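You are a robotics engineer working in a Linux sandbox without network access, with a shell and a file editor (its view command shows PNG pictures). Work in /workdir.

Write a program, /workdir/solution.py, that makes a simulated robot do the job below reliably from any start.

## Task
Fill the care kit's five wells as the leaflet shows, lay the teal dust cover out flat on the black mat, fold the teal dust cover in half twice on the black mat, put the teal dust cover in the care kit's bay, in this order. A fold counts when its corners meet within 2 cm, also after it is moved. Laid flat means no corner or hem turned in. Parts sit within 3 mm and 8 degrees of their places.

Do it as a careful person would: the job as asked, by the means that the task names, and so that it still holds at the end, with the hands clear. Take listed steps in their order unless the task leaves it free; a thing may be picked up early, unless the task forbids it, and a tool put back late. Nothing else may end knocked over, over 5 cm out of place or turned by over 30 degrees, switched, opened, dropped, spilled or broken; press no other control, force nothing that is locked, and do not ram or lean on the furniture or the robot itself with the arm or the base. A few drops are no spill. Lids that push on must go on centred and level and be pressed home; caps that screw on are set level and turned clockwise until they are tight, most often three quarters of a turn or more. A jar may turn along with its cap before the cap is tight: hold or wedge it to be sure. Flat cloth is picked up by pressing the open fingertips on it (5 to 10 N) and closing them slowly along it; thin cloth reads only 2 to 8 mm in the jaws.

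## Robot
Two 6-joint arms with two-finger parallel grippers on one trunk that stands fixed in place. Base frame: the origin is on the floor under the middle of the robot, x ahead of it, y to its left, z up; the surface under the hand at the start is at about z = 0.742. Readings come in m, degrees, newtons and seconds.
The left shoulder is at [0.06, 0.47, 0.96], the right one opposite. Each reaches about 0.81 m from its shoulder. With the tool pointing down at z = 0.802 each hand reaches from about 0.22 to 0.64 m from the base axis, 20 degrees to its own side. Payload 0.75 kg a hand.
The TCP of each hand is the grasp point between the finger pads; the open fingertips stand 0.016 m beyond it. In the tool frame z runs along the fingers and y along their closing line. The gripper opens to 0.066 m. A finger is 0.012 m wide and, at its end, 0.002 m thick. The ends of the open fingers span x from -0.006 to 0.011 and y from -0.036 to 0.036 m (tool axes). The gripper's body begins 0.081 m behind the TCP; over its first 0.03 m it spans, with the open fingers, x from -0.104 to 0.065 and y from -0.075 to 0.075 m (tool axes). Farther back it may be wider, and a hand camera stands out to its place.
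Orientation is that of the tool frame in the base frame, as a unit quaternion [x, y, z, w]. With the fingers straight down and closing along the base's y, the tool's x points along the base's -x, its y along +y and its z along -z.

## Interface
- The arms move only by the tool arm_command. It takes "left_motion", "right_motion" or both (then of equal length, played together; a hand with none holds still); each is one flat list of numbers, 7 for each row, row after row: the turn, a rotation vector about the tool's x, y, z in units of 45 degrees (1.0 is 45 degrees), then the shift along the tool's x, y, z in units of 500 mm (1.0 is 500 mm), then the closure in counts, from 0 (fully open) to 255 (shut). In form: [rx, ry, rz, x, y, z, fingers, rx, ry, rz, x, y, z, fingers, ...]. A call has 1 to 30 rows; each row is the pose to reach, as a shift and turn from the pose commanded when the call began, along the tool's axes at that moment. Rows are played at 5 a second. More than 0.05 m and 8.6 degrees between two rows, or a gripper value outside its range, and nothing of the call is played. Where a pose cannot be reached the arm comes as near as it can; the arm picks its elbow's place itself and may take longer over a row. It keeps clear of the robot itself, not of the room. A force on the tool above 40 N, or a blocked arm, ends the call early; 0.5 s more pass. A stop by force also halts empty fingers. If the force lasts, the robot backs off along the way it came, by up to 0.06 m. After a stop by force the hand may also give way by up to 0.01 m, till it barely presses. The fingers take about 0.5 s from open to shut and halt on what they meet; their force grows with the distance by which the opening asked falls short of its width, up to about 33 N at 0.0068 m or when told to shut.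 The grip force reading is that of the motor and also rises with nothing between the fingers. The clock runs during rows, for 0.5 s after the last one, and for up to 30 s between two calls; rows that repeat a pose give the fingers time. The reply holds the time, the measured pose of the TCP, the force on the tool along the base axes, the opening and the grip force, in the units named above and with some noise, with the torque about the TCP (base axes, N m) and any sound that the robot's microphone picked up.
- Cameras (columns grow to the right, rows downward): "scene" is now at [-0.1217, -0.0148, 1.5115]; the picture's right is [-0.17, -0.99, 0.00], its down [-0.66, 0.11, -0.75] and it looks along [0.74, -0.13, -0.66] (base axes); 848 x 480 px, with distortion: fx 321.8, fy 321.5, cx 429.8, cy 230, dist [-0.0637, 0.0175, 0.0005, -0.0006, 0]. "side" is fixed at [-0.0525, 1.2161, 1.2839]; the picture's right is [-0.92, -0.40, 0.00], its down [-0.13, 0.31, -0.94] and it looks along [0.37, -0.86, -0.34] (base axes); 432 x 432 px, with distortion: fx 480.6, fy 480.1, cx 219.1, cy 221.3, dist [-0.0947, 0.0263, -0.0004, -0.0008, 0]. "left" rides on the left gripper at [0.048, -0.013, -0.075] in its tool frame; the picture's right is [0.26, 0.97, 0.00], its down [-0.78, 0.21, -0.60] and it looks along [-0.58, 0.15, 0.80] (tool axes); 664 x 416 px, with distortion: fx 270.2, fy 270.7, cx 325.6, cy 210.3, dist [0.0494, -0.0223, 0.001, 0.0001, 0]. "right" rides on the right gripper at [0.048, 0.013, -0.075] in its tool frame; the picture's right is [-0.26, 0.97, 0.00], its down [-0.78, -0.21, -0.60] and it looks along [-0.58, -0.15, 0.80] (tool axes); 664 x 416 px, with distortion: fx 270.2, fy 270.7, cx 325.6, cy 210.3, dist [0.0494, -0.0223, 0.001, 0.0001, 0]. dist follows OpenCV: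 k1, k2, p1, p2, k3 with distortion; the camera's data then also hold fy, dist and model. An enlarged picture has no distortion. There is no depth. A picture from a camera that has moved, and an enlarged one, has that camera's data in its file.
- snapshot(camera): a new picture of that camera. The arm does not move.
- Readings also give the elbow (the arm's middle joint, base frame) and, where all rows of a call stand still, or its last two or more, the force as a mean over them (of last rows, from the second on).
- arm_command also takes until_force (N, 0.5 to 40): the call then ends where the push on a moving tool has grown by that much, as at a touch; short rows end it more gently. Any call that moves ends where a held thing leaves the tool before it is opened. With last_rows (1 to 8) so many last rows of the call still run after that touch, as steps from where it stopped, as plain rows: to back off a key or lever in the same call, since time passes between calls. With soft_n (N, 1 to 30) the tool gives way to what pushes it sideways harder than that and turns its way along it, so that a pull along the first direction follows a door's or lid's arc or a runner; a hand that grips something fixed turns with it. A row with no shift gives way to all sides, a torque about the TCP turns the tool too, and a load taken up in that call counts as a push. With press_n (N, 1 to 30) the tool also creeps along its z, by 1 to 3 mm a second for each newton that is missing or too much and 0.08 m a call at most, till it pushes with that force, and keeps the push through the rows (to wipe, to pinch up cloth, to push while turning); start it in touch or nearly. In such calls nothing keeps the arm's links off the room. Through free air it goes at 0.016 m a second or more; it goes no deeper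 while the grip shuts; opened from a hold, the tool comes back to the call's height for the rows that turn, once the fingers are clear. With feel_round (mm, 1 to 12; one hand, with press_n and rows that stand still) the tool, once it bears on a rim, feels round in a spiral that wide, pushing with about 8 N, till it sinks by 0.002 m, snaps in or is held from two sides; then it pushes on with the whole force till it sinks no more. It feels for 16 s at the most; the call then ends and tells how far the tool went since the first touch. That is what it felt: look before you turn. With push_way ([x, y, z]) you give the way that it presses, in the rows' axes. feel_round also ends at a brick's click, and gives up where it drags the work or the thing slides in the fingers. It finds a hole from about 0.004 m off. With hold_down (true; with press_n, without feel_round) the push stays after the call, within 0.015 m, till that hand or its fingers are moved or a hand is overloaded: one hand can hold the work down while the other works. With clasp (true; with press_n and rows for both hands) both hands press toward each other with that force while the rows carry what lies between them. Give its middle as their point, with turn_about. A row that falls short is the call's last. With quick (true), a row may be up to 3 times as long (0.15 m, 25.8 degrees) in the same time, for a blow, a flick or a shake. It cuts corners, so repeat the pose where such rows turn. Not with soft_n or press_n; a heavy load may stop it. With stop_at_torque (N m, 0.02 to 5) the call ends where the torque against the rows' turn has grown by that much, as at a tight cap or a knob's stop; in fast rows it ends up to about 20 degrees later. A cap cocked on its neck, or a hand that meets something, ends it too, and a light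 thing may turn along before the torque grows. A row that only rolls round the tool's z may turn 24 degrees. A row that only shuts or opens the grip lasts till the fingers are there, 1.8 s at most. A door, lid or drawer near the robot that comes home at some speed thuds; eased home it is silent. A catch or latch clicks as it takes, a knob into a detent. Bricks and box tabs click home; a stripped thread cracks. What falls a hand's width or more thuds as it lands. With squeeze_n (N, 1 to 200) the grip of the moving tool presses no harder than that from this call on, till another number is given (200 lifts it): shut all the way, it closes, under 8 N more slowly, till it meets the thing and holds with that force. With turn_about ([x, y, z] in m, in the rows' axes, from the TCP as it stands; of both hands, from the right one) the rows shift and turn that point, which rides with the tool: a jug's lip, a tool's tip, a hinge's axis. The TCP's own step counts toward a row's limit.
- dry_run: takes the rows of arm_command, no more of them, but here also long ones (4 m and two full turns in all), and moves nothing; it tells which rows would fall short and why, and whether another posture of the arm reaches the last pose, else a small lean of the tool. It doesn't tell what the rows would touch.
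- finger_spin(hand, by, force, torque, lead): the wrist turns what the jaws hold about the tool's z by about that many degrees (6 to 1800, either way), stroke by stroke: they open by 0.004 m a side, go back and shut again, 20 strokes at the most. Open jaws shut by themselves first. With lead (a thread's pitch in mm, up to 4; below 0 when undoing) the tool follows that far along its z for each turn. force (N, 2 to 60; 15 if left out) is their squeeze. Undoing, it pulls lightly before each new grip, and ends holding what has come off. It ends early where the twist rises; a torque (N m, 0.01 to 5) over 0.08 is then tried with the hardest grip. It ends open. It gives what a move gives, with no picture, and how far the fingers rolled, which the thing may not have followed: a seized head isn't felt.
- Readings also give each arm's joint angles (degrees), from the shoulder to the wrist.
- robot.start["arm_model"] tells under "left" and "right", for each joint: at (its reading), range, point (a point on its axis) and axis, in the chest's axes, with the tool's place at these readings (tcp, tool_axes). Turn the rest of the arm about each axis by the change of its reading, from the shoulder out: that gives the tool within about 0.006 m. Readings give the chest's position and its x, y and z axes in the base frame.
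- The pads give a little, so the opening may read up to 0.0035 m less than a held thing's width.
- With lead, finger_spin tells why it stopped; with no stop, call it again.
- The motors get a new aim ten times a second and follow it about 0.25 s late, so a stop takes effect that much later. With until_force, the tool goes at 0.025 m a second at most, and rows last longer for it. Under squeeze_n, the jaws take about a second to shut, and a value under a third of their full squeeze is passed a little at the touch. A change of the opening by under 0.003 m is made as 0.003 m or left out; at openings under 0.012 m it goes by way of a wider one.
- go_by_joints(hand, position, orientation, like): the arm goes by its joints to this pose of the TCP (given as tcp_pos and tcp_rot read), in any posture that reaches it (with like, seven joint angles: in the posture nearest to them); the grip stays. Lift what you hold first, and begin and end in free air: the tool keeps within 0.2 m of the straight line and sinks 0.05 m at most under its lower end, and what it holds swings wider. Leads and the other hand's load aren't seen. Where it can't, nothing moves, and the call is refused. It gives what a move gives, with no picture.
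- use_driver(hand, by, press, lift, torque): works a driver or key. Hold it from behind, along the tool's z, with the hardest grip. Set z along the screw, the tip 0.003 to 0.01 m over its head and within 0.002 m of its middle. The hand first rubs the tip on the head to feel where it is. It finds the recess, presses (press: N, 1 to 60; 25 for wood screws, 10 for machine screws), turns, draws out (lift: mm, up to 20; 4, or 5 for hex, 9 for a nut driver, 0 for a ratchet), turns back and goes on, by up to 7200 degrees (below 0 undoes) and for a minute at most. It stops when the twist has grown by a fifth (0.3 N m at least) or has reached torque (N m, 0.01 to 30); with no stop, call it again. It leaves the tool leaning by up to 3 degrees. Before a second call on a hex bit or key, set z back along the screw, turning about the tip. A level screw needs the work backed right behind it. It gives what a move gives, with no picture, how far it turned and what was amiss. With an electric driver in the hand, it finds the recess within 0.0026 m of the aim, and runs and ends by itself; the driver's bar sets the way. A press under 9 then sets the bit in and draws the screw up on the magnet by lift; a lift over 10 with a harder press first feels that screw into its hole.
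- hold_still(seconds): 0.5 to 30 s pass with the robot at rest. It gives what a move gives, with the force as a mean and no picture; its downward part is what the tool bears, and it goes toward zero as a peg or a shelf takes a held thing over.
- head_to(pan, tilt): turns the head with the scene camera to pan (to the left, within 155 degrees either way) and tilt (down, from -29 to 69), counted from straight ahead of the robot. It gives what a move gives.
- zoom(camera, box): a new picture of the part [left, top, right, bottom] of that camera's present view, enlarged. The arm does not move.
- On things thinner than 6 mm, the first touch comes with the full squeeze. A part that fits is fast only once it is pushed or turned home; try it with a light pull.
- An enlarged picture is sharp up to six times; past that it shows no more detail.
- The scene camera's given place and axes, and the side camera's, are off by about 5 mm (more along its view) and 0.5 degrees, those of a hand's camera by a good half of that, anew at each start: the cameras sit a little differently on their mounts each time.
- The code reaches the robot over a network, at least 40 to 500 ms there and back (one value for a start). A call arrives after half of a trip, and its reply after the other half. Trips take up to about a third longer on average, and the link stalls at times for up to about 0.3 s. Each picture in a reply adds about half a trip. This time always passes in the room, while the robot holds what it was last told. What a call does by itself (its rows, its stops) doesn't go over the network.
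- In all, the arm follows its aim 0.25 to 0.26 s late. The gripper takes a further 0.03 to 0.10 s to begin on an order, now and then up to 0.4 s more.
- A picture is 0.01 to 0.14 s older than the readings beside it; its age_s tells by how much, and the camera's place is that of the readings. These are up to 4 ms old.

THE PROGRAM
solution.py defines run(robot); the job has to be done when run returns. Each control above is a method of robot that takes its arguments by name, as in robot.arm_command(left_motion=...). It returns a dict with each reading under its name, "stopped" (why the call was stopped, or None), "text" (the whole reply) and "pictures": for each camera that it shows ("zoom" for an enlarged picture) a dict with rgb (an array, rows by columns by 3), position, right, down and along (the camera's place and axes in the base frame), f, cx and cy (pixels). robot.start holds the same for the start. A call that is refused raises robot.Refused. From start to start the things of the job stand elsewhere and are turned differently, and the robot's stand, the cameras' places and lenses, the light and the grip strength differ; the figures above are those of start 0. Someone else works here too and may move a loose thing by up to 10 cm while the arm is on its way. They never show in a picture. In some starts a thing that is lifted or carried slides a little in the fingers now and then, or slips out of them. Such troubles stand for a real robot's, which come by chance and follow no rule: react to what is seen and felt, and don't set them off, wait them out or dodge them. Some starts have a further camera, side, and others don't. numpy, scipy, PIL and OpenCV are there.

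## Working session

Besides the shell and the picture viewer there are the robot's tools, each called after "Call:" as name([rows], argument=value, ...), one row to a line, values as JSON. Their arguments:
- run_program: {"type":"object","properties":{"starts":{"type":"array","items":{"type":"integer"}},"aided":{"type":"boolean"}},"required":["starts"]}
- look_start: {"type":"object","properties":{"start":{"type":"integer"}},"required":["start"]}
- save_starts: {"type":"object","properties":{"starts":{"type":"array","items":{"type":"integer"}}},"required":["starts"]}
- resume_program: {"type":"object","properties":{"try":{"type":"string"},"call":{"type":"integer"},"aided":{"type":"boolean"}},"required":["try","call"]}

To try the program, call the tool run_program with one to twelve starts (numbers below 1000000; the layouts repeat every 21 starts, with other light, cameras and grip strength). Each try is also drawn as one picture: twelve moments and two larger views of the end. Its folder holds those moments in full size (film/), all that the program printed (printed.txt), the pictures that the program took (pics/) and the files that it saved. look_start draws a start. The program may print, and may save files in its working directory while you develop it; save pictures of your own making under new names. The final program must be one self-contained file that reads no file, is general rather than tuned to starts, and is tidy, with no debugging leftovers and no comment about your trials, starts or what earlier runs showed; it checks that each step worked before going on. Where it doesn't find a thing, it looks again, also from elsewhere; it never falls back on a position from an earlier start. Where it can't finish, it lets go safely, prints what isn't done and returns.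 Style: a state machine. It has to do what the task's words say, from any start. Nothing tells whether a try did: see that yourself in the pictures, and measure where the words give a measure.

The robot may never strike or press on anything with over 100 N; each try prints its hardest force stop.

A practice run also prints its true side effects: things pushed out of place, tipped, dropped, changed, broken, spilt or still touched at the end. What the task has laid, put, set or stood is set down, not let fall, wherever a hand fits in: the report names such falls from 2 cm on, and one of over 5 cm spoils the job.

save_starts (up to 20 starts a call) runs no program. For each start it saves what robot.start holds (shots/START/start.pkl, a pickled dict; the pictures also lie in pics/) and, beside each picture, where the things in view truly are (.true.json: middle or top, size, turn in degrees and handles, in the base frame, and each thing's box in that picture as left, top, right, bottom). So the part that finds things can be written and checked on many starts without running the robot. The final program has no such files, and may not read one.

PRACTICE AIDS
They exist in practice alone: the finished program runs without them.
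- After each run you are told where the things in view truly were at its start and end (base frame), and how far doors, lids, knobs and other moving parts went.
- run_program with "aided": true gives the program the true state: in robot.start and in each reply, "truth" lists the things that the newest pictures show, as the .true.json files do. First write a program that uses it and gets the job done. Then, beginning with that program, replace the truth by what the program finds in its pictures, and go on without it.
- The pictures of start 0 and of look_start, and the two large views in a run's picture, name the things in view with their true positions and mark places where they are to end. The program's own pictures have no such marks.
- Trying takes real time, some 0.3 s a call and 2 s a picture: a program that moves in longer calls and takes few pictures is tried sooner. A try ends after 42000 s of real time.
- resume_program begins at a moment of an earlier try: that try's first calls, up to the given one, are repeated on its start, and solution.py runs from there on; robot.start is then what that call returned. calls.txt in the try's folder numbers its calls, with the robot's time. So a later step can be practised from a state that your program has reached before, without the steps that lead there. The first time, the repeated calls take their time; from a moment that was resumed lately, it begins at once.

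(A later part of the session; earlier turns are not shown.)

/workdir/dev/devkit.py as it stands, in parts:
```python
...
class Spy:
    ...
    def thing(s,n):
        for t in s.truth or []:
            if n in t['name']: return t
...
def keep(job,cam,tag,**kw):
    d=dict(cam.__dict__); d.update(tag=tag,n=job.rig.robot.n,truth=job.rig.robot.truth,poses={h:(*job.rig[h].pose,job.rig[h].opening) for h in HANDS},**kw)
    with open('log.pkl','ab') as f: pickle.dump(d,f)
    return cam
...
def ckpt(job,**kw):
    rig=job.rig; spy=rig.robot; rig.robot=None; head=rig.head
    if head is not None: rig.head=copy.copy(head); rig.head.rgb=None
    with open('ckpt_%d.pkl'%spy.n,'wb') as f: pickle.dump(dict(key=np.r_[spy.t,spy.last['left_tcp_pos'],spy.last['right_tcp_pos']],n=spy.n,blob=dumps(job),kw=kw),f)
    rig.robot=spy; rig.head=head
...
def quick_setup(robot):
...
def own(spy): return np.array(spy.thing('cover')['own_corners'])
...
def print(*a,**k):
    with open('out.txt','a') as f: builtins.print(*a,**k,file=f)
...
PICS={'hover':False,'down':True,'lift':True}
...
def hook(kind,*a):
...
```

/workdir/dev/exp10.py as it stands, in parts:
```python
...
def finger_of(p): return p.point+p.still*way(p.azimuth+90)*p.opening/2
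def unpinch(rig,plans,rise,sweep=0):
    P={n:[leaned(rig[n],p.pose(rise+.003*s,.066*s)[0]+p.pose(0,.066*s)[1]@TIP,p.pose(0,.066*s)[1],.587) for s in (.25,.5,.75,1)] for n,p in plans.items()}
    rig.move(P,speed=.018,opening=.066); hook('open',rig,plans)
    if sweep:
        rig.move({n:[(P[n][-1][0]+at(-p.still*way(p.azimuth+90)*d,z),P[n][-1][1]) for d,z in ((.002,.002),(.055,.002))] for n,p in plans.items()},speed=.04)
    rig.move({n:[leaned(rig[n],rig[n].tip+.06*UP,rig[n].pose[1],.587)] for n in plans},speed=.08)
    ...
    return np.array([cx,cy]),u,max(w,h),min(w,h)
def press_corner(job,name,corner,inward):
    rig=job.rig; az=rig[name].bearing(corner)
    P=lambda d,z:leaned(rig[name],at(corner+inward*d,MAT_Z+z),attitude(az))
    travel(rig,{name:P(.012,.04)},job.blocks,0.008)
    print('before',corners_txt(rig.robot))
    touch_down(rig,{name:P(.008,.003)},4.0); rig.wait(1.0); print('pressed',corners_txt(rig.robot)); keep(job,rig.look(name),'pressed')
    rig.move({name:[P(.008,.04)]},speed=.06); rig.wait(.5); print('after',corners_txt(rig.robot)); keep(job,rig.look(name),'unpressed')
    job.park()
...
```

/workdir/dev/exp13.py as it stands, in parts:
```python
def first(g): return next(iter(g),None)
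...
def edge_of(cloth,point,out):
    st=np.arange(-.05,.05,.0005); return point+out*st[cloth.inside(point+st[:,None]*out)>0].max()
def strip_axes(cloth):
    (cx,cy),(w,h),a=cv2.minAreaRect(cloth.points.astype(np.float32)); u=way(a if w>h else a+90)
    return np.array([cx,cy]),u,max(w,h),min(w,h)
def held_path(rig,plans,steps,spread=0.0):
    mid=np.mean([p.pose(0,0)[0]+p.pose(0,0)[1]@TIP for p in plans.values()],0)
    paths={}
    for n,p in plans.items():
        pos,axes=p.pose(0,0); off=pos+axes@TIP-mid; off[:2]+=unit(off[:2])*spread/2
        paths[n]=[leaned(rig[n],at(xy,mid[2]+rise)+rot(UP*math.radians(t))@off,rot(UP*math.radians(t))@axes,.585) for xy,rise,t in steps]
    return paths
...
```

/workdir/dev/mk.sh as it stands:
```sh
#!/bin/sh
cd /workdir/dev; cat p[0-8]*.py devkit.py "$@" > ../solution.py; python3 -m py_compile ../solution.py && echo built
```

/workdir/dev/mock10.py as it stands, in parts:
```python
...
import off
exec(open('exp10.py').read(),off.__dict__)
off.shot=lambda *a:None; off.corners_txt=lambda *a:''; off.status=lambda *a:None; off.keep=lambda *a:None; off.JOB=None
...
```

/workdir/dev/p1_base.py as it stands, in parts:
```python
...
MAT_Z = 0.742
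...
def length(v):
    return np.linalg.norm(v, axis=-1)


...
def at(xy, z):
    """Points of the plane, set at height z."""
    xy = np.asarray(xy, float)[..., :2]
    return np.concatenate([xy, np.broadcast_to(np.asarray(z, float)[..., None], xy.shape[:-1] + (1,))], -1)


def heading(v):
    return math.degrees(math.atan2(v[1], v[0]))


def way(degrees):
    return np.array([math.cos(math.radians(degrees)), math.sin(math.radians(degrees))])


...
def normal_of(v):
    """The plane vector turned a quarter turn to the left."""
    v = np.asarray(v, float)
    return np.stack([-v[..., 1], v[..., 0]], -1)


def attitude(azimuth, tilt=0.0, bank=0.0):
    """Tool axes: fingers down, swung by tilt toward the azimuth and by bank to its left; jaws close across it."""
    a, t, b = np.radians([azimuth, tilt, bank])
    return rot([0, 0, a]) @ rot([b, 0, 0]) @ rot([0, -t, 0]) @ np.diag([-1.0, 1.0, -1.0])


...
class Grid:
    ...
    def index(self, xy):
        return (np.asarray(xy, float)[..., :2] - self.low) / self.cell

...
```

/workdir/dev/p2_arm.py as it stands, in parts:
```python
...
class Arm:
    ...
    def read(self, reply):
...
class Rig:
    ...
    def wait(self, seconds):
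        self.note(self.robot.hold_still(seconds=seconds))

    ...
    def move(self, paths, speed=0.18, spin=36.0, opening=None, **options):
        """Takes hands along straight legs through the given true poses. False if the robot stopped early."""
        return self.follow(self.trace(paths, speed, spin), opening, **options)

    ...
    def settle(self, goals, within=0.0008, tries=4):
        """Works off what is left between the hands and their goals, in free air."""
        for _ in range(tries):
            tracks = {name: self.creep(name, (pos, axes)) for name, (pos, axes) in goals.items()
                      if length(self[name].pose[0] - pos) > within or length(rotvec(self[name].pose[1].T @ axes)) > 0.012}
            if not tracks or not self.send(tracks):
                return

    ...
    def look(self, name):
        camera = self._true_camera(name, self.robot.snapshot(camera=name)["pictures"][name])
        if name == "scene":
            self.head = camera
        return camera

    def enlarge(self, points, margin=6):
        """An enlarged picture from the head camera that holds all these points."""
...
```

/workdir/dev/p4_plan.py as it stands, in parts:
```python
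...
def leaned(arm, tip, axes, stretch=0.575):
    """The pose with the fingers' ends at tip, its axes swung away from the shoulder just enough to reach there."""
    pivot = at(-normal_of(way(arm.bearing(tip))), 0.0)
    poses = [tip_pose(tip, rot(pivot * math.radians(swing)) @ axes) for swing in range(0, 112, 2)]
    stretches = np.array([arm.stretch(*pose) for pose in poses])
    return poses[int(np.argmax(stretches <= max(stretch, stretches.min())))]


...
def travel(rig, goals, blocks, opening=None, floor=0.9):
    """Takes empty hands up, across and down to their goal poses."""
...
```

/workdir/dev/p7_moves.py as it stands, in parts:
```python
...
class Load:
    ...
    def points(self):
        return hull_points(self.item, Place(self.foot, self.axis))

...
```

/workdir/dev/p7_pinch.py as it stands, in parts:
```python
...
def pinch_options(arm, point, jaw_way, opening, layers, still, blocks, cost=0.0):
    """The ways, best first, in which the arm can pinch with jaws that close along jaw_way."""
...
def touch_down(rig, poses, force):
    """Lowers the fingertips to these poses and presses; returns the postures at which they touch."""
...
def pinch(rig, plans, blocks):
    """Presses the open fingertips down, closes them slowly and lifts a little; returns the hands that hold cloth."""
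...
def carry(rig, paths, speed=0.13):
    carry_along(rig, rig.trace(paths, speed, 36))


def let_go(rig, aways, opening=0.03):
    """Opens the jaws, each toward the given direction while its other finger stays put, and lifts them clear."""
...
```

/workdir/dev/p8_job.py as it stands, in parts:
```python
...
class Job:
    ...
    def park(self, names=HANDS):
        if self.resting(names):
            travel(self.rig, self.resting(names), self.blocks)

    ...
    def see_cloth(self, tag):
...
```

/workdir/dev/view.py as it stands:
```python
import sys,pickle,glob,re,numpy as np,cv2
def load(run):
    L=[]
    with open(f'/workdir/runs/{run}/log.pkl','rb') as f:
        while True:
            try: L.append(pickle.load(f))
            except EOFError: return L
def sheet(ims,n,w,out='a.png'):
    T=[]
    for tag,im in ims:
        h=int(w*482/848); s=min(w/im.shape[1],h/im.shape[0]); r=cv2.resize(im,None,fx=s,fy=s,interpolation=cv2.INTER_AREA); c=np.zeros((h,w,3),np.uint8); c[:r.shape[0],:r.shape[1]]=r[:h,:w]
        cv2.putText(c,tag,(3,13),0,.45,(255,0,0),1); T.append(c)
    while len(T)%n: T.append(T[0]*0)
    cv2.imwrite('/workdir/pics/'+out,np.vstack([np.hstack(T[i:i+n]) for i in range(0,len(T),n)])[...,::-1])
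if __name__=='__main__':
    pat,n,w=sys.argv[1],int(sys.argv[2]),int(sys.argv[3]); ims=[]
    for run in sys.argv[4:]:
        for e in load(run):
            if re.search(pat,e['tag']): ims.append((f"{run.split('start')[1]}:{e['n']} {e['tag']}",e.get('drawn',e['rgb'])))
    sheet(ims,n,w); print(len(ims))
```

```bash
cd /workdir; cut -c1-260 runs/016_start3/out.txt; echo; cut -c1-260 runs/019_start3/out.txt
```

```text
resumed from (np.float64(0.002900000000000127), '/workdir/runs/015_start3/ckpt_100.pkl')
variant 0
SEE strip0 102 open 0.48 top 0.760 [[0.309, 0.09, 0.743], [0.317, 0.089, 0.76], [0.497, -0.308, 0.755], [0.496, -0.3, 0.743]] sides [0.019 0.436 0.014 0.433] diag [0.44  0.429] area 0.0667
Tip(point=array([ 0.4818, -0.3093]), inward=array([0.3475, 0.9377]), angle=102.15018976046676, clutter=0.0)
before open 0.48 top 0.760 [[0.309, 0.09, 0.743], [0.317, 0.089, 0.76], [0.497, -0.308, 0.755], [0.496, -0.3, 0.743]] sides [0.019 0.436 0.014 0.433] diag [0.44  0.429]
pressed open 0.48 top 0.760 [[0.309, 0.09, 0.743], [0.317, 0.089, 0.76], [0.495, -0.309, 0.747], [0.495, -0.301, 0.742]] sides [0.019 0.436 0.009 0.433] diag [0.44  0.429]
after open 0.48 top 0.760 [[0.309, 0.09, 0.743], [0.317, 0.089, 0.76], [0.496, -0.309, 0.752], [0.495, -0.301, 0.743]] sides [0.019 0.436 0.012 0.433] diag [0.441 0.429]
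SEE strip 111 open 0.48 top 0.760 [[0.309, 0.09, 0.743], [0.317, 0.089, 0.76], [0.496, -0.309, 0.752], [0.495, -0.301, 0.743]] sides [0.019 0.436 0.012 0.433] diag [0.441 0.429] area 0.067
strip [ 0.463  -0.0847] [ 0.4007 -0.9162] 0.44208604097366333 0.16565755009651184
  PINCH left cost 3.26 [0.4357 0.1184] w 0.052 az -156 tilt 28 (0, 2) 1
  PINCH right cost 2.80 [0.3447 0.0803] w 0.052 az 24 tilt 40 (2, 0) -1
  down off [ 1.3 -1.5 -0.7] n114 t236.6 l tip [0.437  0.1169 0.7454]  F [-13.2   8.6   6.4] w 0.0506 bank 3.18 tilt -27.72
  down off [-1.1  0.4  0.2] n114 t236.6 r tip [0.3435 0.0808 0.7473]  F [ -6.  -17.6  10.6] w 0.0522 bank -2.46 tilt -40.07
  shut off [-0.1 -0.5  1.5] n115 t245.3 l tip [0.4445 0.0979 0.7484]  F [ 9.6 -6.5  0.1] w 0.0044 bank 6.87 tilt -27.51
  shut off [2.1 1.1 3.1] n115 t245.3 r tip [0.3556 0.0613 0.7508]  F [ 2.2  4.  -0.5] w 0.0035 bank -6.56 tilt -39.90
  lift off [-1.  -0.3  0.6] n117 t247.7 l tip [0.4434 0.098  0.7825]  F [ 0.4 -3.1 -7.4] w 0.0039 bank 6.83 tilt -27.72
  lift off [-0.2 -0.5  0.4] n118 t247.7 r tip [0.3533 0.0596 0.7831]  F [ 5.1 10.4 -8.7] w 0.0032 bank -6.97 tilt -39.41
held ['left', 'right'] open 0.44 top 0.806 [[0.342, 0.053, 0.78], [0.346, 0.075, 0.804], [0.492, -0.302, 0.75], [0.495, -0.301, 0.743]] sides [0.033 0.408 0.008 0.387] diag [0.387 0.409]
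hung2 open 0.21 top 1.012 [[0.403, -0.092, 0.985], [0.384, -0.078, 1.01], [0.251, -0.132, 0.663], [0.215, -0.091, 0.658]] sides [0.034 0.376 0.055 0.377] diag [0.358 0.391]
== CKPT 124
SEE half 125 open 0.34 top 0.921 [[0.56, -0.094, 0.895], [0.542, -0.079, 0.921], [0.286, -0.134, 0.743], [0.274, -0.104, 0.763]] sides [0.035 0.317 0.038 0.315] diag [0.316 0.312] area 0.0724
free end [ 0.285  -0.1333] [0.2735 0.0188]
  placed n127 t266.7 l tip [ 0.314  -0.0074  0.7538] err [-0.3  0.   0.9] [-0.  -0.1 -0.1] dq [ 0.05 -0.16  0.14 -0.08 -0.08 -0.06] F [-1.3  3.6  4.9] w 0.0039 bank 7.01 tilt -27.83
  placed n127 t266.7 r tip [ 0.3228 -0.1024  0.757 ] err [-0.7  3.1  3.2] [ 0.2 -0.   0.3] dq [ 0.36 -0.36 -0.3  -0.85 -0.03  1.12] F [2.9 4.4 6.7] w 0.0032 bank -6.93 tilt -39.81
placed open 0.26 top 0.780 [[0.324, -0.117, 0.753], [0.305, -0.107, 0.777], [0.286, -0.134, 0.743], [0.273, -0.121, 0.758]] sides [0.032 0.047 0.024 0.051] diag [0.043 0.04 ]
  opened open 0.26 top 0.765 [[0.299, -0.123, 0.746], [0.28, -0.119, 0.759], [0.286, -0.134, 0.743], [0.272, -0.125, 0.753]] sides [0.023 0.023 0.019 0.028] diag [0.017 0.012]
swept open 0.26 top 0.768 [[0.299, -0.123, 0.747], [0.274, -0.124, 0.75], [0.286, -0.134, 0.743], [0.272, -0.126, 0.749]] sides [0.025 0.017 0.017 0.027] diag [0.017 0.003]
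SEE fold2 136 open 0.26 top 0.768 [[0.299, -0.123, 0.748], [0.274, -0.124, 0.754], [0.286, -0.134, 0.743], [0.272, -0.125, 0.752]] sides [0.026 0.019 0.019 0.027] diag [0.018 0.003] area 0.0356
== CKPT 136
451.25223422050476

resumed from (np.float64(0.0020000000000002837), '/workdir/runs/016_start3/ckpt_136.pkl')
SEE packet 138 open 0.26 top 0.768 [[0.299, -0.123, 0.748], [0.274, -0.124, 0.754], [0.286, -0.134, 0.743], [0.272, -0.125, 0.752]] sides [0.026 0.019 0.019 0.027] diag [0.018 0.003] area 0.0356
packet [ 0.3839 -0.0565] [0.9998 0.0187] 0.22773520648479462 0.16546213626861572
  PINCH right cost 0.97 [ 0.4747 -0.0541] w 0.060 az 91 tilt 20 (0, 4) 1
  down off [-0.2 -0.7 -0.5] n140 t288.3 r tip [ 0.4746 -0.0548  0.747 ]  F [ 1.9  0.4 11.2] w 0.0598 bank 5.98 tilt -19.76
  shut off [ 2.1 -2.5 -2. ] n141 t292.6 r tip [ 0.4548 -0.057   0.7477]  F [ 6.3  2.4 -0.2] w 0.012 bank 6.78 tilt -19.63
  lift off [ 0.9 -0.4  0.3] n143 t294.9 r tip [ 0.4536 -0.055   0.785 ]  F [-1.9 -1.4 -7.6] w 0.012 bank 7.07 tilt -19.50
lifted open 0.24 top 0.800 [[0.299, -0.123, 0.747], [0.277, -0.125, 0.756], [0.286, -0.134, 0.743], [0.272, -0.125, 0.753]] sides [0.024 0.018 0.019 0.028] diag [0.017 0.006]
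hung3 open 0.07 top 0.960 [[0.403, -0.527, 0.765], [0.374, -0.53, 0.756], [0.425, -0.514, 0.745], [0.396, -0.514, 0.751]] sides [0.031 0.055 0.03  0.02 ] diag [0.032 0.028]
placed open 0.25 top 0.777 [[0.414, -0.519, 0.746], [0.399, -0.526, 0.754], [0.417, -0.516, 0.745], [0.396, -0.505, 0.752]] sides [0.018 0.022 0.025 0.024] diag [0.004 0.021]
  down open 0.25 top 0.775 [[0.418, -0.522, 0.745], [0.404, -0.527, 0.763], [0.417, -0.516, 0.745], [0.396, -0.505, 0.752]] sides [0.023 0.025 0.025 0.029] diag [0.006 0.026]
  pressed n150 t310.9 r tip [ 0.5941 -0.475   0.7498] err [-1.  -0.3 -2. ] [ 0.   0.3 -0.3] dq [-0.06  0.19  0.06  0.02 -0.    0.3 ] F [-26.1   1.9   4.7] w 0.0115 bank 7.22 tilt -19.85
  opened n152 t319.1 r tip [ 0.6176 -0.4758  0.7489] err [ 0.5 -1.  -0.6] [-0.2  0.   0.2] dq [-0.01  0.29 -0.51 -0.25  0.23 -0.02] F [-8.5 -0.4  4.7] w 0.0598 bank 6.12 tilt -19.67
  opened open 0.26 top 0.775 [[0.425, -0.522, 0.745], [0.408, -0.525, 0.761], [0.423, -0.516, 0.745], [0.402, -0.505, 0.753]] sides [0.024 0.024 0.025 0.03 ] diag [0.006 0.022]
BAY open 0.26 top 0.775 [[0.425, -0.522, 0.745], [0.408, -0.525, 0.761], [0.423, -0.516, 0.745], [0.402, -0.505, 0.753]] sides [0.024 0.024 0.025 0.03 ] diag [0.006 0.022]
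368.1156759262085
```

```bash
cd /workdir/dev; python3 view.py 'strip0|liftl|liftr|hung2|half|placedl|placedr|openr|fold2' 3 660 016_start3; cp ../pics/a.png ../pics/b.png; python3 view.py 'tent 0.050 0.060|tent -0.020|liftr|hung3|bay|openr' 3 660 018_start3 019_start3
```

```text
9
7
```

View /workdir/pics/b.png

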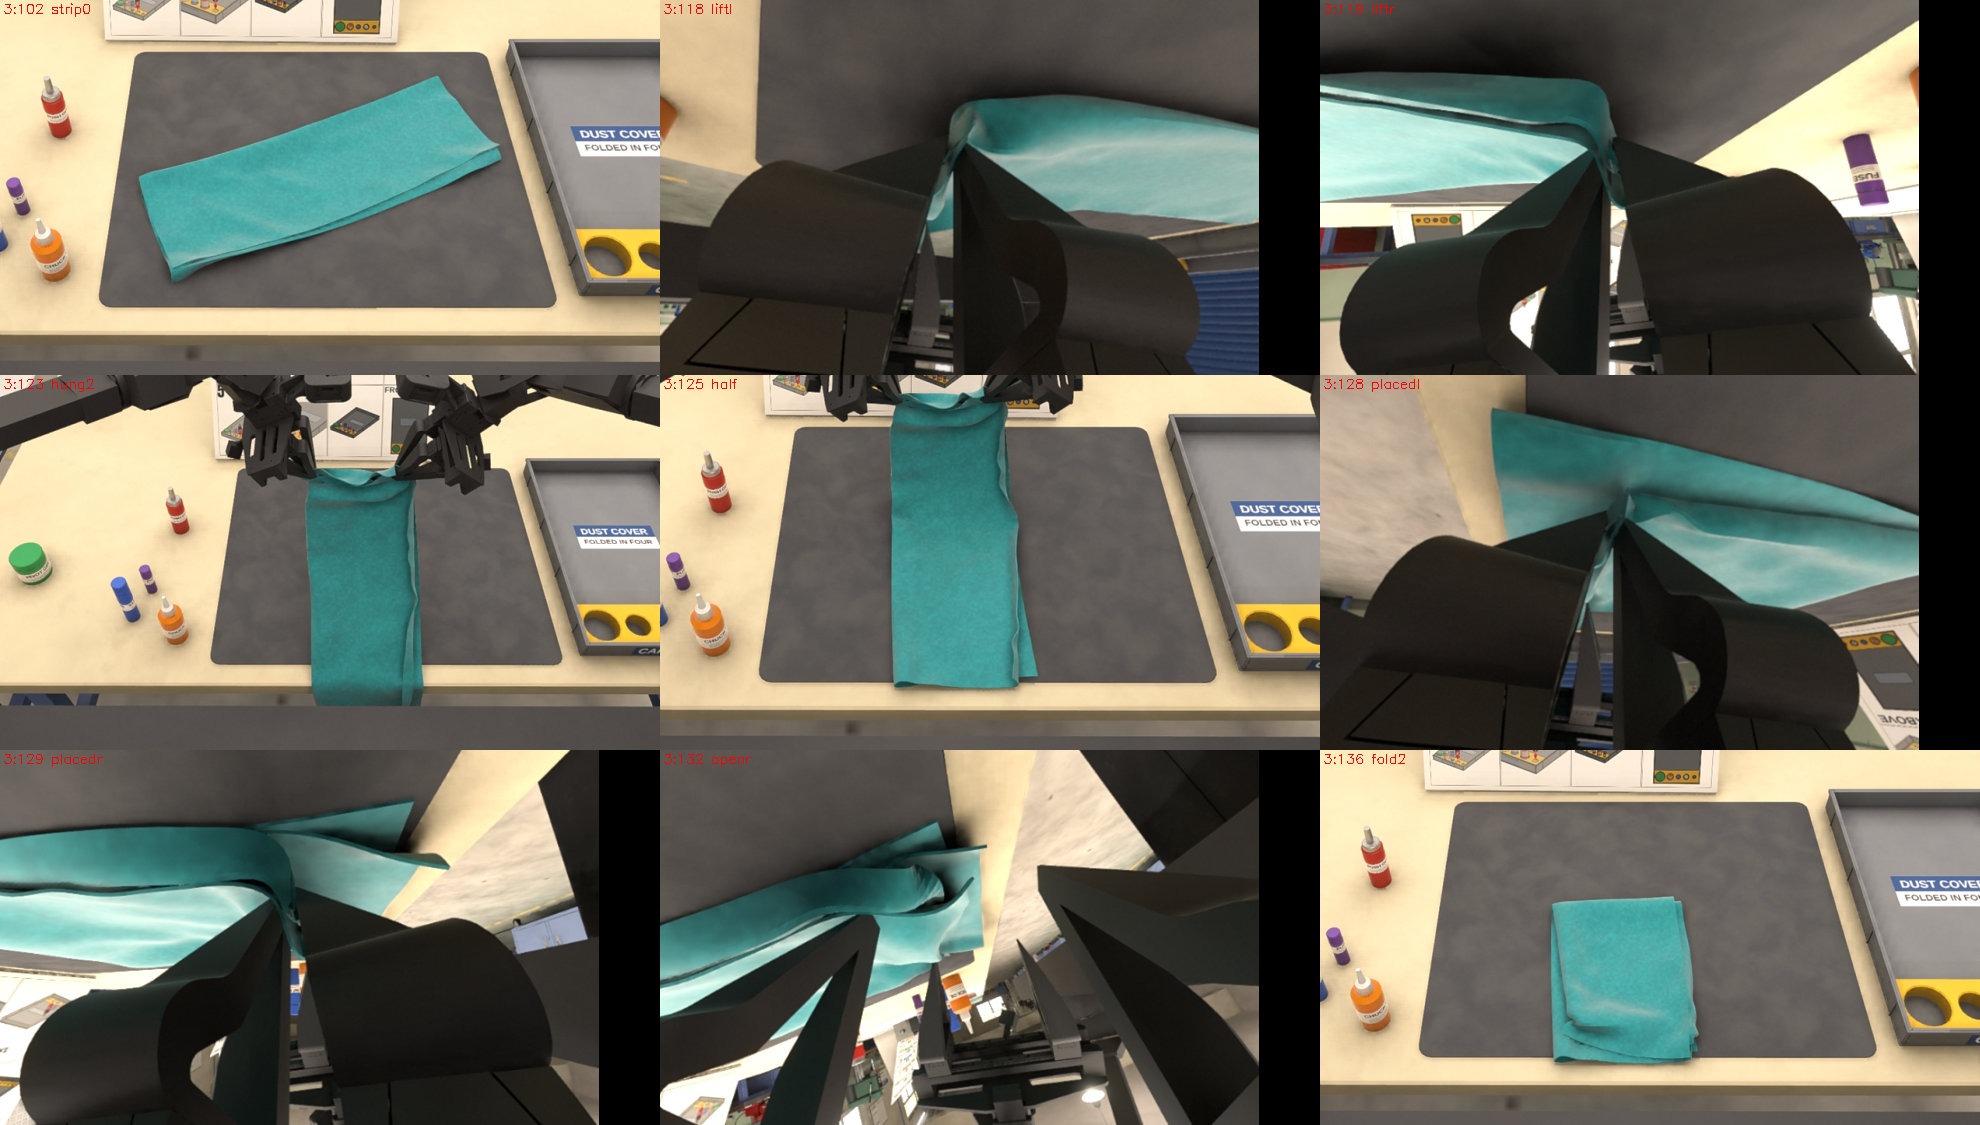

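View /workdir/pics/a.png

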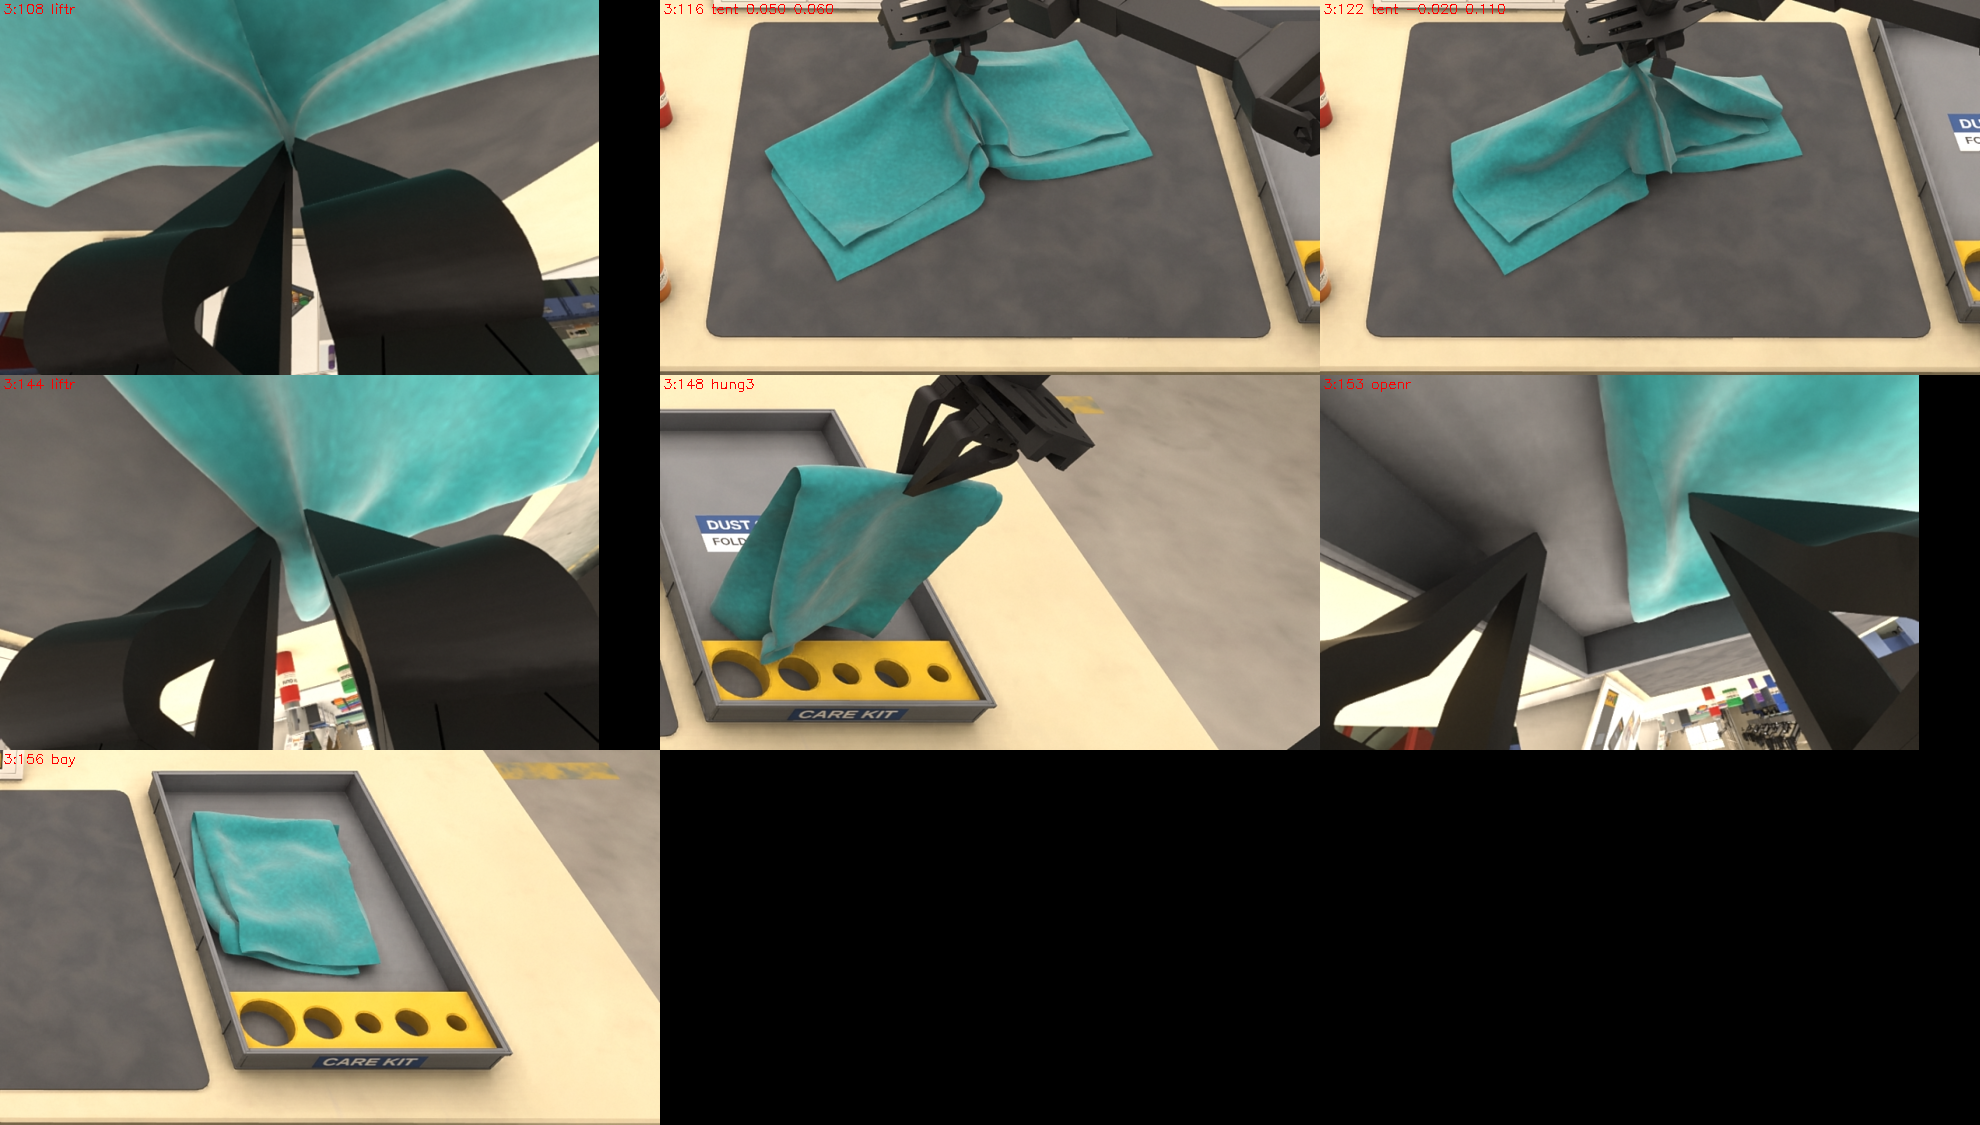

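```bash
cd /workdir/dev; tail -12 exp13.py; cat exp15.py; tail -8 /workdir/runs/019_start3/calls.txt; python3 - <<'E'
import re
s=open('exp10.py').read()
head=s[:s.index('def unpinch(')]
head+=s[s.index('def strip_axes'):s.index('def press_corner')]
head+='''
def gaps(job,tag):
    t=job.rig.robot.thing('cover'); C=np.array(t['own_corners']); C=C[np.argsort(C[:,2])] if 0 else C
    D=length(C[:,None]-C[None]); P=length(C[:,None,:2]-C[None,:,:2])
    print('%-12s n%d t%.0f top %.3f rel %s max %.0f plan %.0f sides %s'%(tag,job.rig.robot.n,job.rig.robot.t,t['top_z'],np.round((C-np.r_[C[:,:2].mean(0),MAT_Z])*1e3).astype(int).tolist(),D.max()*1e3,P.max()*1e3,np.round(length(C-np.roll(C,-1,0))*1e3).astype(int)))
def peek(job,tag,pts=None):
    C=own(job.rig.robot) if pts is None else np.array(pts); m=C.mean(0)
    keep(job,job.rig.enlarge(np.vstack([C,m+[.05,.07,.02],m-[.05,.07,0]])),tag); gaps(job,tag)
def dab(job,name,points,azimuth,opening,level,force=4.0,over=.04,tilt=0):
    rig=job.rig; arm=rig[name]; P=lambda p,z:leaned(arm,at(p,z),attitude(azimuth,tilt),.585)
    travel(rig,{name:P(points[0],level+over)},job.blocks,opening,level+over+.03)
    for p in points:
        rig.move({name:[P(p,level+over)]},.1); touch_down(rig,{name:P(p,level)},force); rig.wait(.5); gaps(job,'  pressed'); rig.move({name:[P(p,level+over)]},.08)
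'''
open('expa.py','w').write(head)
E
cat > exp16.py <<'E'
def stow(job,W=.06):
    rig=job.rig; cloth=job.see_cloth('packet'); mid,u,L,B=strip_axes(cloth); u=u*np.sign(u[0]); print('packet',mid,u,L,B); n=normal_of(u)
    p=mid+u*(L/2-.04); p=(edge_of(cloth,p+n*B/2,n)+edge_of(cloth,p-n*B/2,-n))/2; end=edge_of(cloth,p+u*.03,u)
    plan=first(pinch_options(rig['right'],end-u*(W/2-.008),heading(u),W,(4,0),-1,job.blocks)); plans={'right':plan}
    if not pinch(rig,plans,job.blocks): return False
    F=finger_of(plan); turn=-heading(u); x,y=job.bay; hang=.205
    carry(rig,held_path(rig,plans,[(F-u*.04,.09,0),(F-u*.08,hang+.05,0),(F-u*.05,hang+.1,0),([x-.08,y+.12],hang+.1,turn),([x-.11,y],hang+.08,turn),([x-.125,y],hang+.03,turn)]),.12)
    rig.wait(1.0)
    carry(rig,held_path(rig,plans,[([x+a,y],z,turn) for a,z in ((-.125,hang+.012),(-.095,hang-.012),(-.02,hang-.05),(.055,.085),(.092,.035),(.097,.008))]),.07)
    let_go(rig,{'right':way(0)},.04)
    return True
def run(robot):
    global JOB
    spy,job,rig=quick_setup(robot); JOB=job; PICS.clear()
    try:
        rig.look('scene'); peek(job,'start')
        C=own(spy); c=C.mean(0)[:2]
        dab(job,'right',[c+[.035,.014],c+[.015,.012],c+[.035,.10]],0,.0,MAT_Z+.008); keep(job,rig.look('right'),'dabbed'); job.park(); peek(job,'stub')
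        dab(job,'right',[c+[.2,.015],c+[.2,.1]],0,.04,MAT_Z+.009); job.park(); peek(job,'spine'); ckpt(job)
        stow(job); job.park(); hook('bay',job); peek(job,'stowed'); ckpt(job)
        c=own(spy).mean(0)[:2]
        dab(job,'right',[c+[.185,.02],c+[.185,.09]],0,.04,MAT_Z+.012); job.park(); hook('bay',job); peek(job,'spine2'); ckpt(job)
        C=own(spy); x0=C[:,0].min(); y=C[:,1].mean()+.025; arm=rig['right']; P=lambda x,z:leaned(arm,np.array([x,y,z]),attitude(90),.585)
        travel(rig,{'right':P(x0-.008,.79)},job.blocks,0.0); rig.move({'right':[P(x0-.008,.746)]},.04); rig.settle({'right':P(x0-.008,.746)})
        for push in (.015,.028,.04):
            rig.move({'right':[P(x0+push-.003,.746)]},.02); keep(job,rig.look('right'),'push'); gaps(job,'push %.3f'%push)
            rig.move({'right':[P(x0-.008,.747)]},.03); keep(job,rig.look('right'),'back'); gaps(job,'back')
        job.park(); peek(job,'jogged')
    except Exception:
        import traceback; print(traceback.format_exc())
E
./mk.sh expa.py exp16.py
```

```text
    push_over(job,HANDS,e,.014)
    job.park(); job.see_cloth('fold2'); return True
def run(robot):
    global JOB
    t0=time.time(); spy,job,rig=quick_setup(robot); JOB=job; job.blocks=dev_blocks(job); job.bay=job.mat.centre+[.035,-.395]; rig.look('scene')
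    st=job.kw['state']; PICS.update(down=True,shut=False,lift=True)
    try:
        if st=='fold_once' and crease1(job): st='fold_twice'; ckpt(job,state=st); print('== CKPT',spy.n)
        if st in('fold_twice','crease2') and crease2(job,.014*(st=='fold_twice')): st='stow'; ckpt(job,state=st); print('== CKPT',spy.n)
    except Exception:
        import traceback; print(traceback.format_exc())
    print(time.time()-t0)
def run(robot):
    spy,job,rig=quick_setup(robot); t0=spy.t
    drive(job,'next_item',t0+380,('inspect',))
    if len(job.packed)==5: drive(job,'inspect',spy.t+230,('fold_once',))
149 309.7 s arm_command
150 310.9 s arm_command
151 311.0 s snapshot
152 319.1 s arm_command
153 319.3 s snapshot
154 320.8 s arm_command
155 327.5 s arm_command
156 327.6 s zoom
built
```

Call:
resume_program(try="016_start3", call=136, aided=true)

```text
start 3: the program ran to its end; ended at 432 s after 77 calls; force stops 0; side effects: none; picture: runs/029_start3/film.png
truly, at the start (base frame, m): small grease tub middle [0.44, 0.466, 0.764], turned 74.0 degrees; oil dropper bottle middle [0.327, 0.223, 0.789], turned 61.0 degrees; spare tap tube middle [0.359, 0.294, 0.784], turned -77.0 degrees; push grease gun middle [0.532, 0.251, 0.789], turned 36.0 degrees; fuse vial middle [0.407, 0.275, 0.768], turned -98.0 degrees; teal dust cover middle [0.46, -0.152, 0.767], its own corners [[0.502, -0.112, 0.743], [0.579, -0.156, 0.743], [0.43, -0.1, 0.767], [0.304, -0.143, 0.743]], 20% lying open; black mat top [0.48, -0.08, 0.742], turned -90.0 degrees; care kit's bay top [0.515, -0.475, 0.744], turned -90.0 degrees
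truly, at the end (base frame, m): small grease tub middle [0.44, 0.466, 0.764], turned 74.0 degrees; oil dropper bottle middle [0.327, 0.223, 0.789], turned 61.0 degrees; spare tap tube middle [0.359, 0.294, 0.784], turned -77.0 degrees; push grease gun middle [0.532, 0.251, 0.789], turned 36.0 degrees; fuse vial middle [0.407, 0.275, 0.768], turned -98.0 degrees; teal dust cover middle [0.556, -0.471, 0.749], its own corners [[0.474, -0.539, 0.748], [0.462, -0.54, 0.758], [0.472, -0.557, 0.745], [0.461, -0.552, 0.755]], 26% lying open; black mat top [0.48, -0.08, 0.742], turned -90.0 degrees; care kit's bay top [0.515, -0.475, 0.744], turned -90.0 degrees; care kit case middle [0.482, -0.475, 0.757], turned -90.0 degrees
```

```bash
cd /workdir; d=$(ls -d runs/* | tail -1); echo $d; grep -v "off \[" $d/out.txt | cut -c1-220; cd dev; python3 view.py '.' 4 490 $(basename $d)
```

```text
runs/029_start3
resumed from (np.float64(0.0020000000000002837), '/workdir/runs/016_start3/ckpt_136.pkl')
start        n138 t279 top 0.768 rel [[16, 4, 6], [-9, 3, 12], [3, -8, 1], [-11, 2, 10]] max 27 plan 27 sides [26 19 19 27]
  pressed    n142 t293 top 0.768 rel [[16, 4, 4], [-10, 3, 12], [3, -8, 1], [-10, 2, 10]] max 27 plan 26 sides [27 20 18 27]
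  pressed    n146 t298 top 0.769 rel [[17, 2, 4], [-11, 3, 6], [4, -7, 1], [-10, 1, 5]] max 28 plan 28 sides [28 19 17 27]
  pressed    n150 t304 top 0.767 rel [[16, 1, 4], [-8, 5, 7], [3, -7, 1], [-11, 1, 6]] max 27 plan 27 sides [25 17 17 27]
stub         n154 t311 top 0.766 rel [[15, 2, 4], [-8, 4, 7], [3, -7, 1], [-11, 2, 6]] max 26 plan 26 sides [23 16 17 26]
  pressed    n158 t320 top 0.767 rel [[15, 2, 4], [-6, 3, 10], [3, -6, 1], [-11, 2, 6]] max 26 plan 26 sides [22 16 17 26]
  pressed    n162 t326 top 0.767 rel [[15, 2, 4], [-6, 3, 10], [3, -6, 1], [-11, 2, 6]] max 26 plan 26 sides [22 16 17 26]
spine        n165 t333 top 0.767 rel [[15, 2, 4], [-6, 3, 10], [3, -6, 1], [-11, 2, 6]] max 26 plan 26 sides [22 16 17 26]
SEE packet 166 open 0.26 top 0.767 [[0.298, -0.126, 0.746], [0.277, -0.125, 0.752], [0.286, -0.134, 0.743], [0.272, -0.126, 0.748]] sides [0.022 0.016 0.017 0.026] diag [0.015 0.006] area 0.0356
packet [ 0.3839 -0.0577] [0.9998 0.0181] 0.22806590795516968 0.16600623726844788
  PINCH right cost 0.97 [ 0.4734 -0.0558] w 0.060 az 91 tilt 20 (0, 4) 1
BAY open 0.25 top 0.771 [[0.449, -0.539, 0.749], [0.436, -0.533, 0.765], [0.454, -0.553, 0.745], [0.437, -0.551, 0.756]] sides [0.021 0.034 0.02  0.018] diag [0.015 0.02 ]
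stowed       n180 t377 top 0.771 rel [[5, 5, 7], [-8, 11, 23], [10, -9, 3], [-7, -7, 14]] max 34 plan 27 sides [21 34 20 18]
  pressed    n184 t386 top 0.770 rel [[5, 5, 7], [-9, 11, 23], [10, -9, 3], [-7, -7, 14]] max 34 plan 28 sides [22 34 20 18]
  pressed    n188 t392 top 0.769 rel [[5, 5, 7], [-9, 11, 22], [10, -9, 3], [-7, -7, 13]] max 33 plan 28 sides [21 33 20 18]
BAY open 0.26 top 0.769 [[0.449, -0.539, 0.749], [0.435, -0.533, 0.765], [0.454, -0.553, 0.745], [0.437, -0.551, 0.756]] sides [0.022 0.034 0.02  0.018] diag [0.015 0.02 ]
spine2       n192 t397 top 0.769 rel [[5, 5, 7], [-9, 11, 23], [10, -9, 3], [-7, -7, 14]] max 34 plan 28 sides [22 34 20 18]
push 0.015   n200 t411 top 0.777 rel [[5, 6, 7], [2, 10, 22], [5, -10, 3], [-11, -4, 13]] max 28 plan 20 sides [16 28 19 19]
back         n202 t413 top 0.770 rel [[6, 6, 7], [-7, 9, 19], [9, -10, 3], [-7, -6, 13]] max 30 plan 25 sides [18 30 19 19]
push 0.028   n204 t416 top 0.773 rel [[5, 7, 6], [-1, 9, 18], [5, -10, 3], [-10, -4, 13]] max 25 plan 20 sides [14 25 19 20]
back         n206 t418 top 0.770 rel [[7, 7, 6], [-7, 9, 19], [8, -9, 3], [-7, -5, 14]] max 28 plan 23 sides [19 28 19 20]
push 0.040   n208 t421 top 0.772 rel [[6, 8, 6], [-2, 8, 17], [4, -10, 3], [-8, -4, 14]] max 24 plan 19 sides [14 24 17 20]
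back         n210 t424 top 0.769 rel [[7, 8, 6], [-5, 7, 16], [5, -10, 3], [-6, -5, 13]] max 24 plan 20 sides [16 24 16 20]
jogged       n213 t431 top 0.769 rel [[7, 8, 6], [-5, 7, 16], [5, -10, 3], [-6, -5, 13]] max 24 plan 20 sides [16 24 16 20]
16
```

View /workdir/pics/a.png

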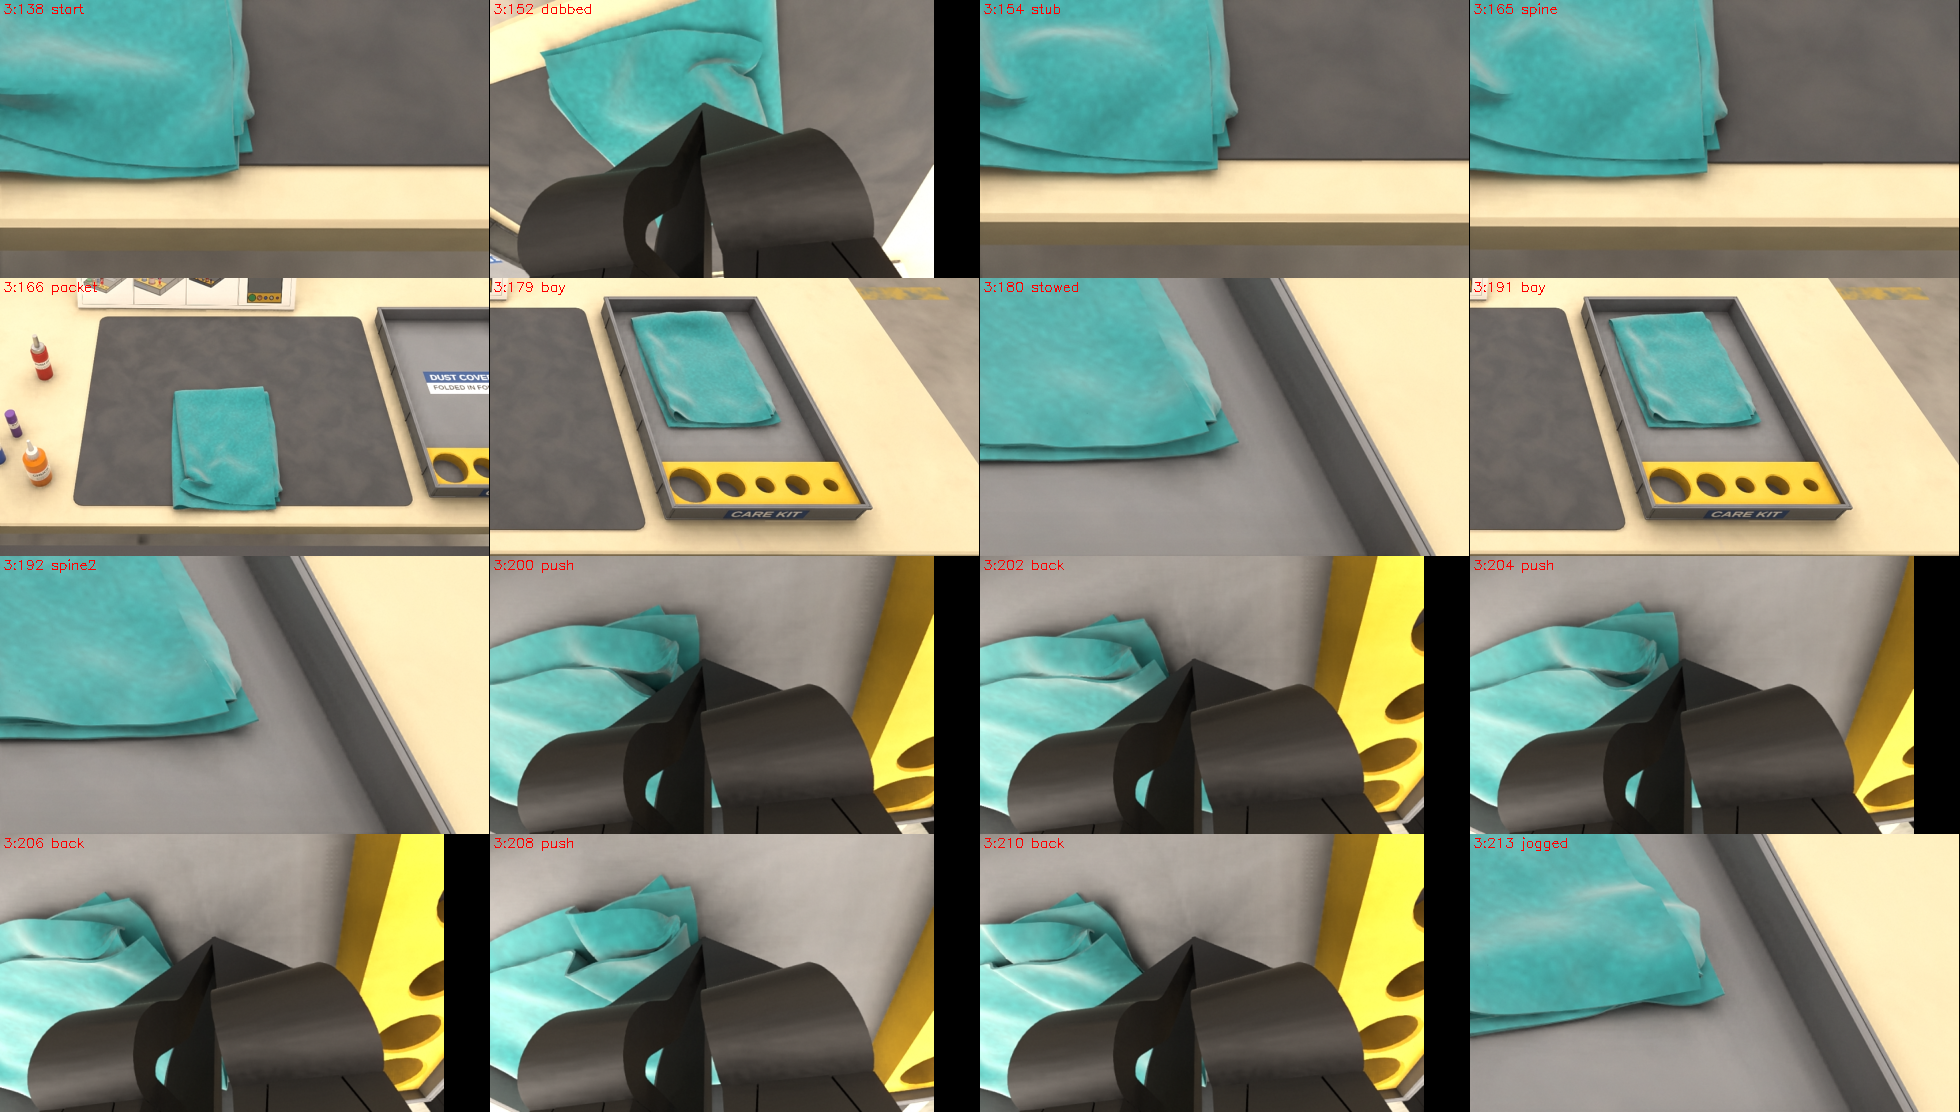

